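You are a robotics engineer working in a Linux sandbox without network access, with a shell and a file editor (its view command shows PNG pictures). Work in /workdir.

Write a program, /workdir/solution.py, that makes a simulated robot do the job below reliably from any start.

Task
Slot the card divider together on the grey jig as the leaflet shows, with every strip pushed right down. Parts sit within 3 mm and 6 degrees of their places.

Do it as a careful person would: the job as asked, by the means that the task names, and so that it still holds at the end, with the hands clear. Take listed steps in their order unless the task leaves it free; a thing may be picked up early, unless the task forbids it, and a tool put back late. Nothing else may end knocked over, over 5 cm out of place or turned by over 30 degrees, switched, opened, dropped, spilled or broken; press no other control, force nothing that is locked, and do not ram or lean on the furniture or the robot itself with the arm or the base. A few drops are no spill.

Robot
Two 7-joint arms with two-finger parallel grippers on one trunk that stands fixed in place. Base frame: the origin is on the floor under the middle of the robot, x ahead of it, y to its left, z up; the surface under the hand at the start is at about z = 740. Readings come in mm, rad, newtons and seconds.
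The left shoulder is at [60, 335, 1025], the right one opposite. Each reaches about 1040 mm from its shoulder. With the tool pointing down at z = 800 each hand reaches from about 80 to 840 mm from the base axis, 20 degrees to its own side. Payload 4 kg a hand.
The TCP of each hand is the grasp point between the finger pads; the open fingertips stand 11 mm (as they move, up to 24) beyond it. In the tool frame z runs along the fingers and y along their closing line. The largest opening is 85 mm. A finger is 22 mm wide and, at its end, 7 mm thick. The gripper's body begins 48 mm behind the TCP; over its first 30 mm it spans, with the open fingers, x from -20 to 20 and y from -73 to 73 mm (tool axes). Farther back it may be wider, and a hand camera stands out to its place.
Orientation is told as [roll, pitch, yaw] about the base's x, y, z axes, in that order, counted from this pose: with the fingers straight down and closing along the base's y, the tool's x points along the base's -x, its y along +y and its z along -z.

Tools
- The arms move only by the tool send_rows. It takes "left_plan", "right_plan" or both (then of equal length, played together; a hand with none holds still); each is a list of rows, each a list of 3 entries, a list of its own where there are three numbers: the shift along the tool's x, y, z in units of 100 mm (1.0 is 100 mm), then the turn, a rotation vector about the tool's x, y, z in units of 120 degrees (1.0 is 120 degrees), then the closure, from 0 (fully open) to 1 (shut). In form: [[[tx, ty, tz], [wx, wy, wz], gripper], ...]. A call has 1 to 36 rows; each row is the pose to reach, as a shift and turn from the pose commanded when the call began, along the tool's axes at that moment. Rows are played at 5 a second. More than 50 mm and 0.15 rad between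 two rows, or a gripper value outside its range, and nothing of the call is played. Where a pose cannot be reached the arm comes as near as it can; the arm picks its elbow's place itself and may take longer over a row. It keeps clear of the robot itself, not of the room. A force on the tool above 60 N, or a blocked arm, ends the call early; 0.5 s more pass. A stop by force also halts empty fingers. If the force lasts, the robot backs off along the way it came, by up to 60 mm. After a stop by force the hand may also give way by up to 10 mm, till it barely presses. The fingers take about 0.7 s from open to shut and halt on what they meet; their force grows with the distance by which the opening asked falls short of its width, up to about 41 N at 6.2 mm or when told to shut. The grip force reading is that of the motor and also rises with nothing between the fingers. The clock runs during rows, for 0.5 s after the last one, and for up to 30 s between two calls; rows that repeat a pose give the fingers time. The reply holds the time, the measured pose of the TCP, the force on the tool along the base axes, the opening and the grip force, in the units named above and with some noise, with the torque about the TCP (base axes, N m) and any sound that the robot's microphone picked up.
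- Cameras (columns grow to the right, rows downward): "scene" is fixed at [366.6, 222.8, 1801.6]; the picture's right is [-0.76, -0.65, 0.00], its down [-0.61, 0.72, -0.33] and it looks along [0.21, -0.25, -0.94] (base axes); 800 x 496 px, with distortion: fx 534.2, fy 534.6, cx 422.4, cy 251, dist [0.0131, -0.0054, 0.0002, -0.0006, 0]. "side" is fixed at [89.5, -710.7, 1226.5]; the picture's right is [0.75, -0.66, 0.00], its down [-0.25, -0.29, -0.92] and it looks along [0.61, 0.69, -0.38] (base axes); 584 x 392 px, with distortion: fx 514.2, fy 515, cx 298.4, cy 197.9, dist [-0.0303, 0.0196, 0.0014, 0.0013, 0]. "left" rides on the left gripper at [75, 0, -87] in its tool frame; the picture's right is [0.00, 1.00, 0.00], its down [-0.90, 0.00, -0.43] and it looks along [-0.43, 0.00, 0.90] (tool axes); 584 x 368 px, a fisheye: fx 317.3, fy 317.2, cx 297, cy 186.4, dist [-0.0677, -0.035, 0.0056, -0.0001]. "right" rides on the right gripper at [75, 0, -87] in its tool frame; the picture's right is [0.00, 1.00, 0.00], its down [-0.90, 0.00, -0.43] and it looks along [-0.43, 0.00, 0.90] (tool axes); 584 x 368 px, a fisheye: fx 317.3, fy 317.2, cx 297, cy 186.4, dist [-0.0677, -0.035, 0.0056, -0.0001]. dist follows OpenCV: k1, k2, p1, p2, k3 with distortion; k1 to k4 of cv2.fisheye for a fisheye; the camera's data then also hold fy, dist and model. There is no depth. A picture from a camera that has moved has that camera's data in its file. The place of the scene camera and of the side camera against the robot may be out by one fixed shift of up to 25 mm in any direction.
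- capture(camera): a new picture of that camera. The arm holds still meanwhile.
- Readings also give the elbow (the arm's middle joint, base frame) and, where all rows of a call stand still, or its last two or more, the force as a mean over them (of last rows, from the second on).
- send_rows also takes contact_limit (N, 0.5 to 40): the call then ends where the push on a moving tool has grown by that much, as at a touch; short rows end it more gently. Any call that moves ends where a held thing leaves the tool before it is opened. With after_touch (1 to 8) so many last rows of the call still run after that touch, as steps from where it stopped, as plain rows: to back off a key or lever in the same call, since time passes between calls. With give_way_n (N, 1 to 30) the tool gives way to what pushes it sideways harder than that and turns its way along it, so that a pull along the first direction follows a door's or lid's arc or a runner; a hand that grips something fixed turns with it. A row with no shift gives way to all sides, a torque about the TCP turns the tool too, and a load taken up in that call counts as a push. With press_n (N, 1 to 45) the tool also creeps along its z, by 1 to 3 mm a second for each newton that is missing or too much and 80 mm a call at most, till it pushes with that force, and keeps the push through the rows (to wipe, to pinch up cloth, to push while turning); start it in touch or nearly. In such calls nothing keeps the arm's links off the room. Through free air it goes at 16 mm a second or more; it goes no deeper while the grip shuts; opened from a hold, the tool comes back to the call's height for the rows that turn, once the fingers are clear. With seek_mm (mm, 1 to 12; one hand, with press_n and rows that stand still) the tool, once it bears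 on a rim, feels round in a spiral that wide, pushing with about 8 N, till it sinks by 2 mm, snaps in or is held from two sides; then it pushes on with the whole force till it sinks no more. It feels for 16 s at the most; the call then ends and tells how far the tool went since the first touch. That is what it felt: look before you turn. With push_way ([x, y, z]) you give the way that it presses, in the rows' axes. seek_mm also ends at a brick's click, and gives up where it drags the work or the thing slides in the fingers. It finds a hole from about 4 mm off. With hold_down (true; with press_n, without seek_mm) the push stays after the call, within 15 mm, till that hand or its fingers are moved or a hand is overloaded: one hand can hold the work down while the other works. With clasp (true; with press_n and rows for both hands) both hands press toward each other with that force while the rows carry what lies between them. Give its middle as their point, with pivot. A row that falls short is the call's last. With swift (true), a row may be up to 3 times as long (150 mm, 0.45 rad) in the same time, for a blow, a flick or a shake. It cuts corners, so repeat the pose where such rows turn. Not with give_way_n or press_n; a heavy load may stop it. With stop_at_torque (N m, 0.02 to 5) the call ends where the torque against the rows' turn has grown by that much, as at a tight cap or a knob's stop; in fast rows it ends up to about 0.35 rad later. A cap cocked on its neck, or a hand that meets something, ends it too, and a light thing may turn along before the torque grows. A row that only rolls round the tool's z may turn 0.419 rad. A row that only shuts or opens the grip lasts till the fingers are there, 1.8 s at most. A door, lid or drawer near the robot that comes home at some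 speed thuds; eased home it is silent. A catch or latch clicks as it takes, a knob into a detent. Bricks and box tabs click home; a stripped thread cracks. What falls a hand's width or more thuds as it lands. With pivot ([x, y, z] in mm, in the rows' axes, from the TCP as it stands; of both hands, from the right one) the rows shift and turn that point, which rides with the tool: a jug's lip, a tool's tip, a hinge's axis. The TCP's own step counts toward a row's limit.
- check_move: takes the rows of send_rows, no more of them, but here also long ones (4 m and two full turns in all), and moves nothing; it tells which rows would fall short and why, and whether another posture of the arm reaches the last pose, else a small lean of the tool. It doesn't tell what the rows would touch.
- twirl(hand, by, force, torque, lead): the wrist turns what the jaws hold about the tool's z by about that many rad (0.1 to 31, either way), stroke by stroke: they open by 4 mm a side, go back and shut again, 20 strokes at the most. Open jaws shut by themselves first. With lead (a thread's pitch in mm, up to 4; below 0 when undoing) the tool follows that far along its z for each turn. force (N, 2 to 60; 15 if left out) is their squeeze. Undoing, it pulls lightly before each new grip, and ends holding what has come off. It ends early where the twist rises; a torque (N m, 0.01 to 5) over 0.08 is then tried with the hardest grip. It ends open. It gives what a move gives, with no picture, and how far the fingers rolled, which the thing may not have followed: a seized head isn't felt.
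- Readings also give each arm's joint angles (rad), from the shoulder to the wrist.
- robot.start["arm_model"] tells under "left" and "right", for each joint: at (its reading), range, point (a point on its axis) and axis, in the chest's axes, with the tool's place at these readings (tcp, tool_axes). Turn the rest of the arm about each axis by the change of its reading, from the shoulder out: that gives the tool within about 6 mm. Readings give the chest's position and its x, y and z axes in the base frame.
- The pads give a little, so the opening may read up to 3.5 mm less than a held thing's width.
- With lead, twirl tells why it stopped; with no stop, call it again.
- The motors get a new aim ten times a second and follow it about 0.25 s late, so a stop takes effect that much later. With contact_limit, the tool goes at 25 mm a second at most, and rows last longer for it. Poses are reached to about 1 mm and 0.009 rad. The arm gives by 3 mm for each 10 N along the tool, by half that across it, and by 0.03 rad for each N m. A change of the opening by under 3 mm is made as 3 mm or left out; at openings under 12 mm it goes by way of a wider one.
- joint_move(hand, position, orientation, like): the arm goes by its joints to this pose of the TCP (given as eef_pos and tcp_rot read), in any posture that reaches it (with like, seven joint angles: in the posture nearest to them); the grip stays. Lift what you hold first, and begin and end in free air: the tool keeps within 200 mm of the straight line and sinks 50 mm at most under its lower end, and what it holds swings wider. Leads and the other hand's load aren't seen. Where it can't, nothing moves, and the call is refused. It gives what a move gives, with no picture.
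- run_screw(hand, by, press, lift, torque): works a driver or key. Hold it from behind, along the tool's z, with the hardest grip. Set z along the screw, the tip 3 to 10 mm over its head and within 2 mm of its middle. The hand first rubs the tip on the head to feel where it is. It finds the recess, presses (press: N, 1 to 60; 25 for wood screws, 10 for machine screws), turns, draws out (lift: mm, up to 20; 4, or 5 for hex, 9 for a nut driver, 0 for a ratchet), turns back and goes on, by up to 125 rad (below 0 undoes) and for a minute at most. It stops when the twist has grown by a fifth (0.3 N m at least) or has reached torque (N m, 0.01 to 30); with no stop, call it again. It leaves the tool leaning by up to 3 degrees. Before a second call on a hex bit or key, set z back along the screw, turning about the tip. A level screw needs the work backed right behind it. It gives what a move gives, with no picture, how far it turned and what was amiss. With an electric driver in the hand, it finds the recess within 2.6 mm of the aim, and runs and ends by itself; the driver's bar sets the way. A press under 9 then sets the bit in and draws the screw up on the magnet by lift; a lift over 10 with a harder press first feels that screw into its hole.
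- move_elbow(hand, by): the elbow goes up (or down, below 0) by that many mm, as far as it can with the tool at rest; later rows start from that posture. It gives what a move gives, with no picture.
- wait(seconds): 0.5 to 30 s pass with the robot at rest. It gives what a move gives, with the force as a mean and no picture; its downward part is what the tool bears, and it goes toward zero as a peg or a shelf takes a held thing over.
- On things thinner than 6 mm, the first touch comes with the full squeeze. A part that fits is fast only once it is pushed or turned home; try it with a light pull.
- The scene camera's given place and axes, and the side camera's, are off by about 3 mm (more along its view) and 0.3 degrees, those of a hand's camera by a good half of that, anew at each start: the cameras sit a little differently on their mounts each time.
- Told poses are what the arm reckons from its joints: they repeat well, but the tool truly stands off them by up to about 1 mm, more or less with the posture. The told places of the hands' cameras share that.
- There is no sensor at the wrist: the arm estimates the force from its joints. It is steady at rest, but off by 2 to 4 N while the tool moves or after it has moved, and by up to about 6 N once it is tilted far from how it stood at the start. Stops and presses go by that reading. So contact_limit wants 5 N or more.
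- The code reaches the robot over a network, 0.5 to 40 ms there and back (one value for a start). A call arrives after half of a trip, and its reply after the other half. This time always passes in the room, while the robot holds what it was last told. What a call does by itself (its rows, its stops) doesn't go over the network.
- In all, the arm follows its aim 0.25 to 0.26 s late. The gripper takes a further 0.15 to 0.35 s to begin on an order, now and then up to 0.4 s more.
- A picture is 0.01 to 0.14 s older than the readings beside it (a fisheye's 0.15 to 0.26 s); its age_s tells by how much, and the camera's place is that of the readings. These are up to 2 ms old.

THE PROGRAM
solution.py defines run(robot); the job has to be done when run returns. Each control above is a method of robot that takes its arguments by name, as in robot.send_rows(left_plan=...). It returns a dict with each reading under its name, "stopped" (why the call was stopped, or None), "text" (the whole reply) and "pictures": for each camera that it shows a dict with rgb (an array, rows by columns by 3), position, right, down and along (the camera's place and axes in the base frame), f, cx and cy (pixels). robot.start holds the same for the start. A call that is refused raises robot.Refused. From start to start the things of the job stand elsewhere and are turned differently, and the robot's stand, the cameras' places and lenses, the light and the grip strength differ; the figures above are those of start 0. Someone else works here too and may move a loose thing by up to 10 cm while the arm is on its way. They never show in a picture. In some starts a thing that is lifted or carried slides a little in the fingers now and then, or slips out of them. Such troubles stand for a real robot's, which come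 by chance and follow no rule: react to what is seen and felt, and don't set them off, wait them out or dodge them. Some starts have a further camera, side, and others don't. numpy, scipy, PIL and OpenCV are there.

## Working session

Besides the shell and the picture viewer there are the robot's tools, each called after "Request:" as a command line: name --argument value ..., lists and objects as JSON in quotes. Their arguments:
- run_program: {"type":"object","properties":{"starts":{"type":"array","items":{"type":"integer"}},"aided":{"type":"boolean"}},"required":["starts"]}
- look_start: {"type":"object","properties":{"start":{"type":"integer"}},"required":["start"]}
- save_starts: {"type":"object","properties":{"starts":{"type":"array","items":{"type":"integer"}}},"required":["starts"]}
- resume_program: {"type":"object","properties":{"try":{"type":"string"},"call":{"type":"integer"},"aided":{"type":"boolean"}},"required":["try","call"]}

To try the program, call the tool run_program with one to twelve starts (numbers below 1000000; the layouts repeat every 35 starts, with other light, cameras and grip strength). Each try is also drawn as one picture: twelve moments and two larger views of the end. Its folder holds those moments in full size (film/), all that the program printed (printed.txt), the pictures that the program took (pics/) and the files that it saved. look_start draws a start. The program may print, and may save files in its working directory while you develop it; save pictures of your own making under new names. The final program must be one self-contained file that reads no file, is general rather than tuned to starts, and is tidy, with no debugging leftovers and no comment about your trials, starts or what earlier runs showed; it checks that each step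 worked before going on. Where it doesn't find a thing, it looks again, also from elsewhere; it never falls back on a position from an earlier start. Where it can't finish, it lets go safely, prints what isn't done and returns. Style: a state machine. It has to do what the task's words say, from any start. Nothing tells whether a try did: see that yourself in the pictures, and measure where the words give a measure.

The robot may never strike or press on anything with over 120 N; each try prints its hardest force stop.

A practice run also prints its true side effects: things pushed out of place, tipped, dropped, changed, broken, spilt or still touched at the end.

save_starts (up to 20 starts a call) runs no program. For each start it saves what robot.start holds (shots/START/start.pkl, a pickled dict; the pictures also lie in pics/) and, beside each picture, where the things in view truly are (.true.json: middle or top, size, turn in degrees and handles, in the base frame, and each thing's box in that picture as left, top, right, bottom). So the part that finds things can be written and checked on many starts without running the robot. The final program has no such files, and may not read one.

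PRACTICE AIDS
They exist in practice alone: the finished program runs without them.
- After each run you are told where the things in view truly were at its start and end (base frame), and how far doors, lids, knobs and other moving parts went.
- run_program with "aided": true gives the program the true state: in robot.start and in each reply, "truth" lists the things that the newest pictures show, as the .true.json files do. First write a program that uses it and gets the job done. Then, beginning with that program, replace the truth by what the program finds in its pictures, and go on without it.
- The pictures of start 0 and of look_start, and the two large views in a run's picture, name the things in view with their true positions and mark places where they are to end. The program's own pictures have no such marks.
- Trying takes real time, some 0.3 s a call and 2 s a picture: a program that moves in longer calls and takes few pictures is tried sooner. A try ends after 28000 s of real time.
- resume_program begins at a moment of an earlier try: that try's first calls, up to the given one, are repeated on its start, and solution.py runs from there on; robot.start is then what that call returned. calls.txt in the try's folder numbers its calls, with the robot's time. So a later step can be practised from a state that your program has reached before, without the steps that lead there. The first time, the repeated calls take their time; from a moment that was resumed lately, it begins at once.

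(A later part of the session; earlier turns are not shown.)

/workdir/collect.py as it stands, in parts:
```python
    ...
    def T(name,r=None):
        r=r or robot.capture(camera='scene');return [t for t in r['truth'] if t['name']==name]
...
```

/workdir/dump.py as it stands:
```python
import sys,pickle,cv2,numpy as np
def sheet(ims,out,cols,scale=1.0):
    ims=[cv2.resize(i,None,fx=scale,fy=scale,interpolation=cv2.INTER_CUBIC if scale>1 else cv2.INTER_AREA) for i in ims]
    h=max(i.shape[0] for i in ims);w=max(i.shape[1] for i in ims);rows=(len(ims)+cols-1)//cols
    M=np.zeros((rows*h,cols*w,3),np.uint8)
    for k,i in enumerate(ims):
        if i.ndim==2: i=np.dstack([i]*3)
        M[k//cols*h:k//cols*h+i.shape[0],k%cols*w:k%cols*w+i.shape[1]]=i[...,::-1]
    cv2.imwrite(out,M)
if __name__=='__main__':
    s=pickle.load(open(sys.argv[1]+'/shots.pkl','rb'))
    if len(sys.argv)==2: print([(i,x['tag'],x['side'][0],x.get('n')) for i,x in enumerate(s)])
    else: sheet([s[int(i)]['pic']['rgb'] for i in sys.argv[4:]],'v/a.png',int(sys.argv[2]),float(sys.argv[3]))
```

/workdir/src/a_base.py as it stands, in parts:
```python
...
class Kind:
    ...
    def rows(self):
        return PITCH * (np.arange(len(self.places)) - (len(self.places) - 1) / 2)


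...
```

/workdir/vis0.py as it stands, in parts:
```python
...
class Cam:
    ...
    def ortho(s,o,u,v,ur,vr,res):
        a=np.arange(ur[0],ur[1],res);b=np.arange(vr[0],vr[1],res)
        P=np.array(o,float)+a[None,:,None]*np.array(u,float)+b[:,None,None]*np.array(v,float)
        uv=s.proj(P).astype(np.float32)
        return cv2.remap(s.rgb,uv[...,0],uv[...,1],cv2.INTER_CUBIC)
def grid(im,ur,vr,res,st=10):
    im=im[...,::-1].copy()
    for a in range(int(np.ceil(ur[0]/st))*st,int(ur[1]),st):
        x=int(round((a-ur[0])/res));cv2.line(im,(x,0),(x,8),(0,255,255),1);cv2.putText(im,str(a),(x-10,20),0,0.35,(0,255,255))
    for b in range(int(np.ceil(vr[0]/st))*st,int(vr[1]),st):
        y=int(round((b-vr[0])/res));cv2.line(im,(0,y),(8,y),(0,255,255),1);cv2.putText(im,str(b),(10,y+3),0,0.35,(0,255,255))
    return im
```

Request:
run_program --starts '[13,2,5,9]' --aided true

```text
start 13: the program ran to its end; ended at 361 s after 236 calls; force stops 0; side effects: none; picture: runs/010_start13/film.png
truly, at the start (base frame, mm): divider jig middle [728.0, -134.0, 763.0], turned -90.0 degrees; long divider strip middle [657.0, 189.0, 781.0], turned -89.0 degrees; long divider strip middle [695.0, 189.0, 781.0], turned -89.0 degrees; long divider strip middle [733.0, 190.0, 781.0], turned -89.0 degrees; long divider strip middle [771.0, 190.0, 781.0], turned -89.0 degrees; long divider strip middle [809.0, 190.0, 781.0], turned -89.0 degrees; short divider strip middle [633.0, -425.0, 781.0], turned -90.0 degrees; short divider strip middle [671.0, -425.0, 781.0], turned -90.0 degrees; short divider strip middle [709.0, -425.0, 781.0], turned -90.0 degrees; short divider strip middle [747.0, -425.0, 781.0], turned -90.0 degrees; short divider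 strip middle [785.0, -425.0, 781.0], turned -90.0 degrees; short divider strip middle [823.0, -425.0, 781.0], turned -90.0 degrees; short strip stand middle [728.0, -425.0, 755.0], turned -90.0 degrees
truly, at the end (base frame, mm): divider jig middle [726.0, -131.0, 763.0], turned -90.0 degrees; long divider strip middle [802.0, -131.0, 795.0], turned -90.0 degrees; long divider strip middle [764.0, -131.0, 795.0], turned -90.0 degrees; long divider strip middle [726.0, -131.0, 795.0], turned -90.0 degrees; long divider strip middle [688.0, -131.0, 795.0], turned -90.0 degrees; long divider strip middle [650.0, -132.0, 795.0], turned -90.0 degrees; short divider strip middle [726.0, -36.0, 795.0], turned -180.0 degrees; short divider strip middle [726.0, -226.0, 795.0], turned -180.0 degrees; short divider strip middle [726.0, -75.0, 795.0], turned -180.0 degrees; short divider strip middle [726.0, -112.0, 795.0], turned -180.0 degrees; short divider strip middle [726.0, -150.0, 795.0], turned -180.0 degrees; short divider strip middle [726.0, -189.0, 795.0], turned -180.0 degrees; short strip stand middle [728.0, -426.0, 755.0], turned -90.0 degrees

start 2: the program ran to its end; ended at 183 s after 113 calls; force stops 0; side effects: none; picture: runs/010_start2/film.png
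truly, at the start (base frame, mm): divider jig middle [678.0, -34.0, 763.0], turned -90.0 degrees; long divider strip middle [601.0, 300.0, 781.0], turned -86.0 degrees; long divider strip middle [639.0, 302.0, 781.0], turned -86.0 degrees; long divider strip middle [677.0, 305.0, 781.0], turned -86.0 degrees; long divider strip middle [715.0, 308.0, 781.0], turned -86.0 degrees; long divider strip middle [753.0, 310.0, 781.0], turned -86.0 degrees; short divider strip middle [583.0, -325.0, 781.0], turned -90.0 degrees; short divider strip middle [621.0, -325.0, 781.0], turned -90.0 degrees; short divider strip middle [659.0, -325.0, 781.0], turned -90.0 degrees; short divider strip middle [697.0, -325.0, 781.0], turned -90.0 degrees; short divider strip middle [735.0, -325.0, 781.0], turned -90.0 degrees; short divider strip middle [773.0, -325.0, 781.0], turned -90.0 degrees; long strip stand middle [677.0, 305.0, 755.0], turned -86.0 degrees; short strip stand middle [678.0, -325.0, 755.0], turned -90.0 degrees; divider leaflet middle [919.0, -8.0, 873.0], turned -93.0 degrees
truly, at the end (base frame, mm): divider jig middle [677.0, 1.0, 763.0], turned -79.0 degrees; long divider strip middle [758.0, 18.0, 804.0], turned -76.0 degrees; long divider strip middle [691.0, 76.0, 810.0], turned -71.0 degrees; long divider strip middle [677.0, 305.0, 781.0], turned -86.0 degrees; long divider strip middle [714.0, 308.0, 781.0], turned -86.0 degrees; long divider strip middle [752.0, 310.0, 781.0], turned -86.0 degrees; short divider strip middle [635.0, 87.0, 830.0], turned -168.0 degrees; short divider strip middle [703.0, -70.0, 823.0], turned 180.0 degrees; short divider strip middle [599.0, -17.0, 761.0], turned 172.0 degrees; short divider strip middle [697.0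, -325.0, 781.0], turned -90.0 degrees; short divider strip middle [735.0, -325.0, 781.0], turned -90.0 degrees; short divider strip middle [773.0, -325.0, 781.0], turned -90.0 degrees; short strip stand middle [678.0, -325.0, 755.0], turned -90.0 degrees; long strip stand middle [677.0, 305.0, 755.0], turned -86.0 degrees

start 5: the program ran to its end; ended at 268 s after 180 calls; force stops 0; side effects: none; picture: runs/010_start5/film.png
truly, at the start (base frame, mm): divider jig middle [678.0, -84.0, 763.0], turned -90.0 degrees; long divider strip middle [614.0, 268.0, 781.0], turned -95.0 degrees; long divider strip middle [652.0, 265.0, 781.0], turned -95.0 degrees; long divider strip middle [690.0, 262.0, 781.0], turned -95.0 degrees; long divider strip middle [727.0, 258.0, 781.0], turned -95.0 degrees; long divider strip middle [765.0, 255.0, 781.0], turned -95.0 degrees; short divider strip middle [583.0, -375.0, 781.0], turned -90.0 degrees; short divider strip middle [621.0, -375.0, 781.0], turned -90.0 degrees; short divider strip middle [659.0, -375.0, 781.0], turned -90.0 degrees; short divider strip middle [697.0, -375.0, 781.0], turned -90.0 degrees; short divider strip middle [735.0, -375.0, 781.0], turned -90.0 degrees; short divider strip middle [773.0, -375.0, 781.0], turned -90.0 degrees; short strip stand middle [678.0, -375.0, 755.0], turned -90.0 degrees; long strip stand middle [690.0, 262.0, 755.0], turned -95.0 degrees
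truly, at the end (base frame, mm): divider jig middle [678.0, -80.0, 763.0], turned -90.0 degrees; long divider strip middle [754.0, -80.0, 795.0], turned -90.0 degrees; long divider strip middle [716.0, -80.0, 795.0], turned -90.0 degrees; long divider strip middle [678.0, -80.0, 795.0], turned -90.0 degrees; long divider strip middle [640.0, -81.0, 795.0], turned -90.0 degrees; long divider strip middle [602.0, -81.0, 795.0], turned -90.0 degrees; short divider strip middle [677.0, 15.0, 795.0], turned -180.0 degrees; short divider strip middle [678.0, -176.0, 795.0], turned -180.0 degrees; short divider strip middle [625.0, -372.0, 771.0], turned -90.0 degrees; short divider strip middle [698.0, -373.0, 781.0], turned -90.0 degrees; short divider strip middle [736.0, -373.0, 781.0], turned -90.0 degrees; short divider strip middle [774.0, -373.0, 781.0], turned -90.0 degrees; short strip stand middle [679.0, -373.0, 755.0], turned -90.0 degrees; long strip stand middle [692.0, 261.0, 755.0], turned -95.0 degrees

start 9: the program ran to its end; ended at 344 s after 221 calls; force stops 1, the hardest at 60 N; side effects: none; picture: runs/010_start9/film.png
truly, at the start (base frame, mm): divider jig middle [628.0, -84.0, 763.0], turned -90.0 degrees; long divider strip middle [548.0, 228.0, 781.0], turned -95.0 degrees; long divider strip middle [586.0, 225.0, 781.0], turned -95.0 degrees; long divider strip middle [624.0, 221.0, 781.0], turned -95.0 degrees; long divider strip middle [662.0, 218.0, 781.0], turned -95.0 degrees; long divider strip middle [700.0, 215.0, 781.0], turned -95.0 degrees; short divider strip middle [533.0, -375.0, 781.0], turned -90.0 degrees; short divider strip middle [571.0, -375.0, 781.0], turned -90.0 degrees; short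 divider strip middle [609.0, -375.0, 781.0], turned -90.0 degrees; short divider strip middle [647.0, -375.0, 781.0], turned -90.0 degrees; short divider strip middle [685.0, -375.0, 781.0], turned -90.0 degrees; short divider strip middle [723.0, -375.0, 781.0], turned -90.0 degrees; long strip stand middle [624.0, 221.0, 755.0], turned -95.0 degrees; short strip stand middle [628.0, -375.0, 755.0], turned -90.0 degrees; divider leaflet middle [862.0, -71.0, 873.0], turned -89.0 degrees
truly, at the end (base frame, mm): divider jig middle [626.0, -80.0, 763.0], turned -90.0 degrees; long divider strip middle [702.0, -79.0, 795.0], turned -90.0 degrees; long divider strip middle [664.0, -80.0, 795.0], turned -90.0 degrees; long divider strip middle [626.0, -80.0, 795.0], turned -90.0 degrees; long divider strip middle [588.0, -80.0, 795.0], turned -90.0 degrees; long divider strip middle [550.0, -81.0, 795.0], turned -90.0 degrees; short divider strip middle [625.0, 15.0, 795.0], turned -180.0 degrees; short divider strip middle [626.0, -175.0, 795.0], turned -179.0 degrees; short divider strip middle [625.0, -24.0, 795.0], turned -179.0 degrees; short divider strip middle [625.0, -61.0, 795.0], turned -179.0 degrees; short divider strip middle [626.0, -99.0, 795.0], turned -180.0 degrees; short divider strip middle [626.0, -138.0, 795.0], turned -179.0 degrees; short strip stand middle [625.0, -375.0, 755.0], turned -90.0 degrees; long strip stand middle [622.0, 222.0, 755.0], turned -95.0 degrees
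```

```bash
cd /workdir; for s in 2 5 9 13; do echo == $s; grep -v "^left \|^right " runs/010_start$s/log.txt | sed -E 's/\[[-0-9., ]{40,}\]$//' | cut -c1-170 | grep -E "FAIL|slid|lost|^w |^F |pull|push|pre|end" | sed -E 's/^(long|short) ([0-9]) .*end/\1 \2 end/'; done; grep -n "60 N\|force" runs/010_start9/calls.txt | head
```

```text
== 2
pull 98
w 21.6 21.6 [ 3.9 -1.8  1.4] [-0.7 -0.5  0.6]
F [ 5.4 -2.2  0.7] [6.9 1.1 0.3] [ 3.3  0.8 -1. ] [ 3.   0.4 -1.5] 21.6 21.6
F [ 4.9 -2.   0.3] [3.5 0.8 0. ] [ 2.9  0.6 -1.4] [ 2.5 -0.2 -1.5] 21.6 21.6
long 0 end [ 0.   0.4 -0.1] [0.7 0.6 1.4] 
FAIL carry left stopped in row 13 (left hand): the held thing left the tool; the commanded pose is now the measured one []
lost
short 0 end [ 0.7  0.2 57.9] [-1.1 -0.9  1.6] 
slid [-18.42807703   1.0212037   37.53229436] 3
short 1 end [ 0.4  0.5 31.7] [ 0.3  0.9 -0.1] 
FAIL carry right stopped in row 18 (right hand): the held thing left the tool; the commanded pose is now the measured one []
lost
pre [ 1.6 -0.4 -0.7] [ 513.2 -325.8  753. ]
push [-0.1 -0.6 -0.8] [-0.9 -0.2 -0.2]
pre [ 1.4  0.8 -0.2] [464.4 -25.4 758.6]
push [-13.2   0.9   2.3] [-7.23285347  2.55924092 -0.97972726]
== 5
pull 132
w 21.6 21.6 [-2.8 -0.1  8.5] [-3.7 -1.  10.4]
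F [ 6.  -2.2 -0.6] [ 5.  -0.1 -0.5] [ 2.7  0.3 -2.1] [ 2.6  0.2 -1.7] 21.6 21.6
F [ 3.5 -1.  -0.5] [4.6 1.4 0.3] [ 1.4  0.3 -2.9] [ 1.4 -0.2 -1.9] 21.6 21.6
long 0 end [-0.2 -0.2 -0.6] [-1.2 -1.   1. ] 
slid [ 0.09144048  0.30047618 38.0000178 ] 0
long 1 end [0.  0.1 4.3] [-0.1 -1.4  0.9] 
long 2 end [ 0.2 -0.1 -1.7] [-0.9  0.3  0.8] 
long 3 end [-0.1 -0.8  0.1] [-0.2 -0.1  0.7] 
long 4 end [ 0.1 -0.7 -1.9] [-0.7 -0.5  2.2] 
short 0 end [0.5 0.3 1. ] [-0.5 -0.5  1.3] 
short 1 end [ 0.1 -0.3 -1.5] [-1.5 -0.3  1. ] 
FAIL carry right stopped in row 5 (right hand): the held thing left the tool; the commanded pose is now the measured one []
lost
pre [-0.3  0.5  0.4] [547.7 272.6 754. ]
push [-2.6 -0.7  0.2] [0.87761149 0.62571256 1.6       ]
pre [-1.  -0.2  0.5] [ 514.5 -373.9  753. ]
push [-3.5 -1.4  1.8] [-0.3  0.8  0.3]
pre [ 1.  -1.   0.9] [413.6 -82.6 758.7]
push [-15.2   0.6   1.6] [-7.37291089  1.3        -1.47972726]
== 9
pull 82
FAIL down left stopped in row 4 (right hand): the force on the tool passed its limit at 60 N (the readings are from after the stop); the commanded pose is now the measure
w 21.6 21.6 [0.1 3.1 0.1] [-2.2 -2.5 -0.6]
F [ 8.6 -0.4  0.3] [6.2 0.8 2.1] [6.  0.4 2.1] [6.3 0.4 1.6] 21.6 21.6
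F [ 5.7  1.6 -0.9] [ 4.2  0.8 -0.7] [ 3.4  0.7 -1.3] [ 3.4  0.2 -1.2] 21.6 21.6
long 0 end [ 0.9  0.1 -0.2] [-1.   0.3  0.2] 
FAIL carry left stopped in row 4 (left hand): the held thing left the tool; the commanded pose is now the measured one []
long 1 end [-0.1  0.1 -0.2] [-0.6  0.1 -1. ] 
long 2 end [-0.1  0.2  0.4] [ 0.7 -0.2  0.1] 
long 3 end [ 0.5 -0.2  4. ] [ 1.1 -0.2 -1.5] 
long 4 end [ 0.3 -0.5  1.6] [-0.3  1.8  1.6] 
short 0 end [0.8 0.2 0.1] [-1.3 -1.   0.7] 
short 1 end [-0.1  0.3 -0.3] [-1.8 -0.7  0.4] 
short 2 end [ 0.1 -0.6 -0.2] [-1.6 -0.4  1.7] 
slid [-17.93377406  -0.35496977  36.28379452] 2
short 3 end [0.6 0.1 1. ] [-2.4  1.1  0.3] 
short 4 end [ 0.4 -0.3  0.2] [-0.5  0.6  0.1] 
short 5 end [-0.1 -0.4  0.1] [-0.8  0.1 -0.5] 
pre [-2.1  1.5 -1.3] [413.5 -82.8 759. ]
push [-16.9   2.2   3.6] [-8.77291089  1.8        -0.37972726]
== 13
pull 224
w 21.4 21.4 [-1.9  1.   6.9] [-4.  -0.7  9.5]
F [ 6.6 -0.3 -0.8] [ 4.1 -2.7 -0.5] [ 2.7  1.5 -2.4] [ 2.3 -0.3 -1.5] 21.4 21.4
F [ 4.7  1.7 -1.2] [ 4.9 -2.9 -1.1] [ 2.2  1.7 -2.5] [ 2.5 -0.4 -1.4] 21.4 21.4
long 0 end [ 0.4  0.2 -0.1] [ 0.2 -1.5  0.5] 
long 1 end [0.3 0.1 0.4] [-0.1  0.3 -0.6] 
long 2 end [ 0.1 -0.5 -0.8] [ 0.6 -0.3  1.1] 
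slid [ 0.75636448  0.28207768 36.59464913] 0
long 3 end [-0.2 -0.2  2.3] [ 1.   0.  -0.9] 
long 4 end [ 0.3  0.  -1.5] [0.9 0.3 0.9] 
short 0 end [ 0.6  0.1 -0.3] [-0.7 -1.6 -0.5] 
short 1 end [0.4 0.7 1. ] [-1.9 -1.6  1. ] 
short 2 end [-0.1 -1.1  0.9] [-0.4 -3.1 -1. ] 
short 3 end [-0.7 -0.3  0.6] [-1.4 -0.4  0.3] 
short 4 end [0.1 0.5 1.1] [ 0.2 -3.3  1.3] 
short 5 end [ 0.1 -0.3  0.3] [-1.3 -0.6 -0.1] 
pre [ 0.9  0.5 -0.8] [534.1 188.3 753.3]
push [-0.9 -2.1 -0.7] [ 0.18309416 -0.06278289  0.4       ]
pre [-0.8 -1.  -0.5] [ 509.1 -424.9  752.7]
push [-1.2 -0.9 -1. ] [-1.  -0.2 -0.1]
pre [-0.8 -2.5 -1.7] [ 370.6 -132.6  758.6]
push [-14.9  -1.7   0.7] [-8.37291089  1.         -1.77972726]
```

View /workdir/runs/010_start2/film.png

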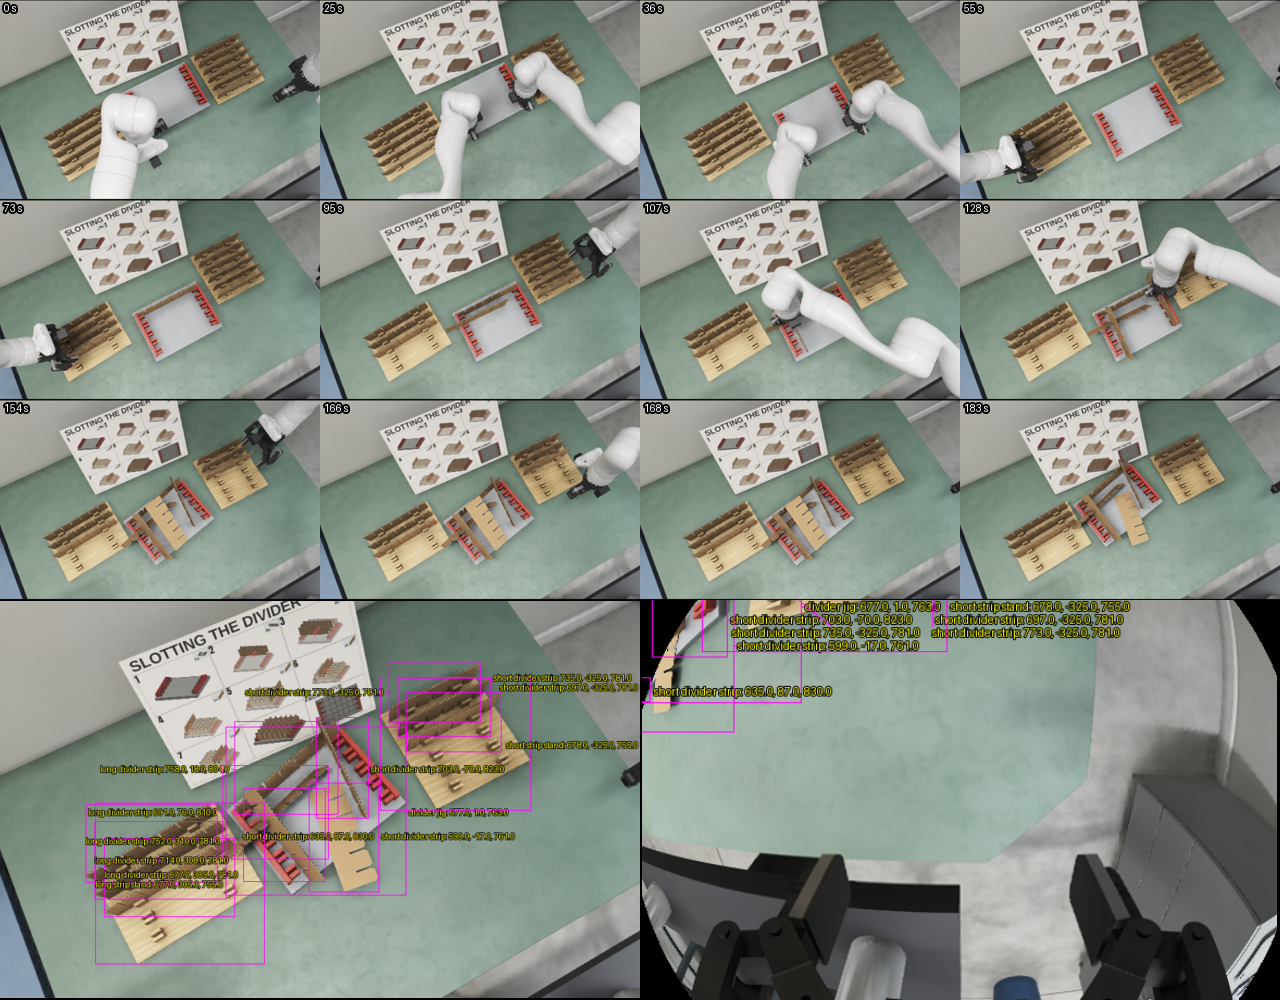

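```bash
cd /workdir
python3 dump.py runs/010_start5; python3 dump.py runs/010_start2; python3 - <<'E'
import pickle
from dump import sheet
a=pickle.load(open('runs/010_start5/shots.pkl','rb'));b=pickle.load(open('runs/010_start2/shots.pkl','rb'));c=pickle.load(open('runs/010_start9/shots.pkl','rb'))
la=[x for x in a if x['tag']=='stand'][-1]
ims=[la,[x for x in a if x['tag']=='back'][1],[x for x in b if x['tag']=='jig' and x['side']=='right'][0],[x for x in b if x['tag']=='back'][-1],[x for x in c if x['tag']=='jig'][-1],[x for x in c if x['tag']=='back'][0]]
sheet([x['pic']['rgb'] for x in ims],'v/a.png',2)
E
```

```text
[(0, 'survey', 'l', None), (1, 'survey', 'r', None), (2, 'jig', 'l', 0), (3, 'stand', 'l', 0), (4, 'grip', 'l', 0), (5, 'hover', 'l', 0), (6, 'jig', 'l', 1), (7, 'stand', 'l', 1), (8, 'grip', 'l', 1), (9, 'hover', 'l', 1), (10, 'stand', 'l', 2), (11, 'grip', 'l', 2), (12, 'hover', 'l', 2), (13, 'jig', 'l', 3), (14, 'stand', 'l', 3), (15, 'grip', 'l', 3), (16, 'hover', 'l', 3), (17, 'stand', 'l', 4), (18, 'grip', 'l', 4), (19, 'hover', 'l', 4), (20, 'jig', 'l', 5), (21, 'jig', 'r', 0), (22, 'stand', 'r', 0), (23, 'grip', 'r', 0), (24, 'hover', 'r', 0), (25, 'jig', 'r', 1), (26, 'stand', 'r', 1), (27, 'grip', 'r', 1), (28, 'hover', 'r', 1), (29, 'stand', 'r', 2), (30, 'grip', 'r', 2), (31, 'stand', 'r', 2), (32, 'back', 'l', None), (33, 'back', 'r', None), (34, 'back', 'r', None)]
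[(0, 'survey', 'l', None), (1, 'survey', 'r', None), (2, 'jig', 'l', 0), (3, 'stand', 'l', 0), (4, 'grip', 'l', 0), (5, 'hover', 'l', 0), (6, 'jig', 'l', 1), (7, 'stand', 'l', 1), (8, 'grip', 'l', 1), (9, 'stand', 'l', 1), (10, 'jig', 'r', 0), (11, 'stand', 'r', 0), (12, 'grip', 'r', 0), (13, 'hover', 'r', 0), (14, 'jig', 'r', 1), (15, 'stand', 'r', 1), (16, 'grip', 'r', 1), (17, 'hover', 'r', 1), (18, 'stand', 'r', 2), (19, 'grip', 'r', 2), (20, 'stand', 'r', 2), (21, 'back', 'r', None), (22, 'back', 'r', None)]
```

View /workdir/v/a.png

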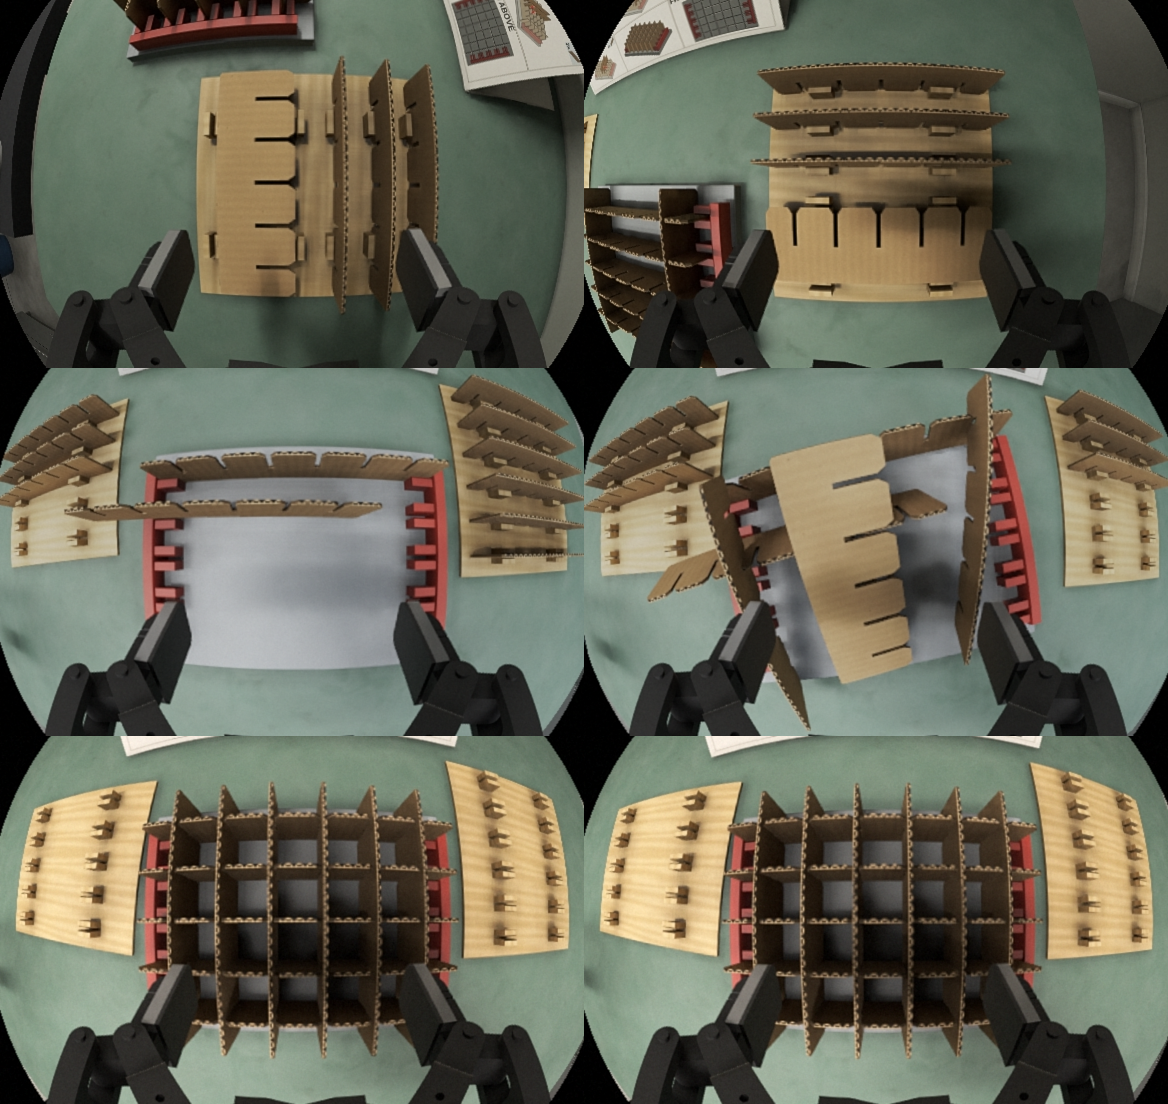

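```bash
cd /workdir; cat > t2.py <<'E'
import pickle,numpy as np,cv2
from vis0 import *
from dump import sheet
s=pickle.load(open('runs/010_start9/shots.pkl','rb'))
ims=[]
x=s[2];print(x['tag'],[t for t in x['truth'] if 'jig' in t['name']],x['pic']['position'])
j=[t for t in x['truth'] if 'jig' in t['name']][0]['centre'];c=Cam(x['pic'])
for sg in(1,-1):
    im=c.ortho([j[0],j[1],783],[1,0,0],[0,sg,0],(-110,110),(95,150),0.19);ims.append(grid(im,(-110,110),(95,150),0.19)[...,::-1])
x=[x for x in s if x['tag']=='stand' and x['side']=='left'][-1];c=Cam(x['pic']);t=[t for t in x['truth'] if 'long strip stand' in t['name']][0];print(t,x['pic']['position'])
a=np.radians(t['yaw']+90);u=[np.cos(a),np.sin(a),0];v=[-np.sin(a),np.cos(a),0]
im=c.ortho([*t['centre'][:2],770],u,v,(-110,110),(-105,-50),0.19);ims.append(grid(im,(-110,110),(-105,-50),0.19)[...,::-1])
x=[x for x in s if x['tag']=='stand' and x['side']=='right'][-1];c=Cam(x['pic']);t=[t for t in x['truth'] if 'short strip stand' in t['name']][0];print(t,x['pic']['position'])
a=np.radians(t['yaw']+90);u=[np.cos(a),np.sin(a),0];v=[-np.sin(a),np.cos(a),0]
im=c.ortho([*t['centre'][:2],770],u,v,(-110,110),(30,85),0.19);ims.append(grid(im,(-110,110),(30,85),0.19)[...,::-1])
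sheet(ims,'v/a.png',1)
E
python3 t2.py; grep -n "FAIL down" runs/010_start9/log.txt; sed -n 5,12p runs/010_start9/calls.txt
```

```text
jig [{'name': 'divider jig', 'centre': [549.0, -83.0, 763.0], 'size': [290.0, 215.0, 46.0], 'yaw': -90.0, 'tilt': 0, 'foot_top_z': [740.0, 786.0]}] [ 549.2  -82.7 1046.1]
{'name': 'long strip stand', 'centre': [622.0, 222.0, 755.0], 'size': [270.0, 200.0, 30.0], 'yaw': -95.0, 'tilt': 0, 'foot_top_z': [740.0, 770.0]} [ 699.8  213.4 1048.1]
{'name': 'short strip stand', 'centre': [624.0, -375.0, 755.0], 'size': [225.0, 235.0, 30.0], 'yaw': -90.0, 'tilt': 0, 'foot_top_z': [740.0, 770.0]} [ 723.7 -375.1 1046.2]
6:FAIL down left stopped in row 4 (right hand): the force on the tool passed its limit at 60 N (the readings are from after the stop); the commanded pose is now the measured one []
5 20.2 s capture
6 20.2 s capture
7 23.4 s send_rows
8 24.9 s send_rows
9 27.1 s send_rows
10 29.2 s send_rows
11 30.7 s send_rows
12 32.3 s send_rows
```

View /workdir/v/a.png

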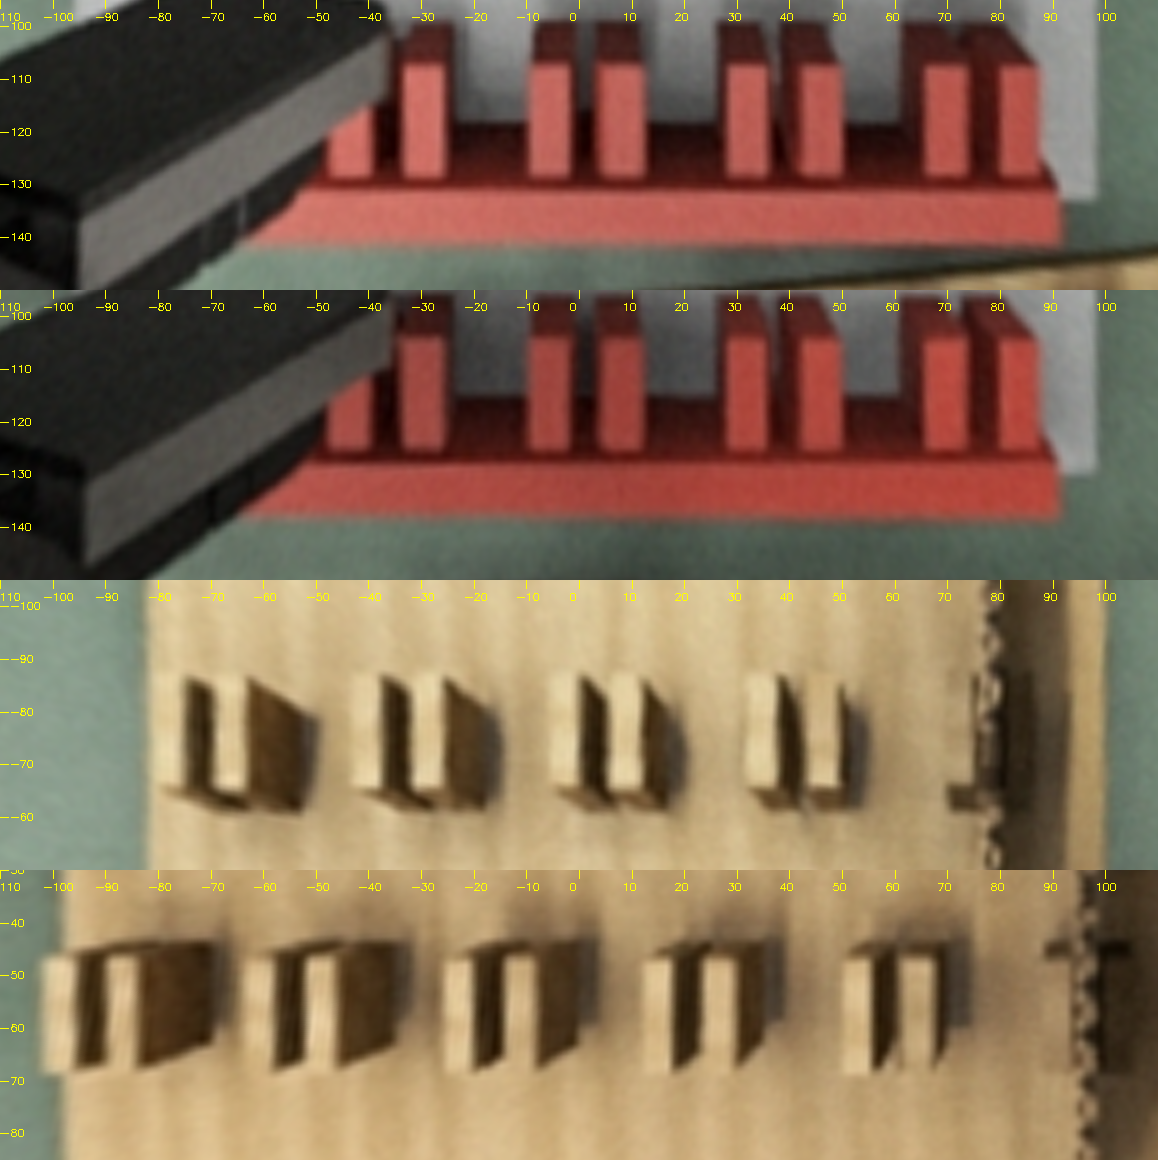

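```bash
cd /workdir; python3 - <<'E'
import pickle,glob,numpy as np
from scipy.spatial.transform import Rotation
D=np.diag([-1.,1,-1]);rows=[]
for f in sorted(glob.glob('shots/*/start.pkl')):
    s=pickle.load(open(f,'rb'))
    for h in('left','right'):
        p=s['pictures'][h];A=Rotation.from_euler('xyz',s[h+'_tcp_rot']).as_matrix()@D
        rows.append([*p['rgb'].shape[:2],p['f'],p['cx'],p['cy'],*(A.T@(p['position']-np.array(s[h+'_eef_pos']))),*(A.T@p['along']),p.get('model')=='fisheye',p['rgb'].mean()])
r=np.array(rows,float);np.set_printoptions(precision=3,suppress=True,linewidth=200);print(r.min(0));print(r.max(0))
print([k for k in s if k!='pictures'])
E
```

```text
[368.    584.    317.3   297.    186.4    74.2    -0.6   -87.9    -0.432  -0.003   0.902   1.     90.916]
[368.    584.    317.3   297.    186.4    75.876   0.95  -87.1    -0.428   0.003   0.904   1.    169.691]
['stopped', 'text', 'time_s', 'left_eef_pos', 'left_tcp_rot', 'left_contact_force', 'left_moment', 'left_grip_width', 'left_gripper_force', 'left_joint angles', 'left_elbow', 'right_eef_pos', 'right_tcp_rot', 'right_contact_force', 'right_moment', 'right_grip_width', 'right_gripper_force', 'right_joint angles', 'right_elbow', 'chest position', 'chest axes', 'arm_model']
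```

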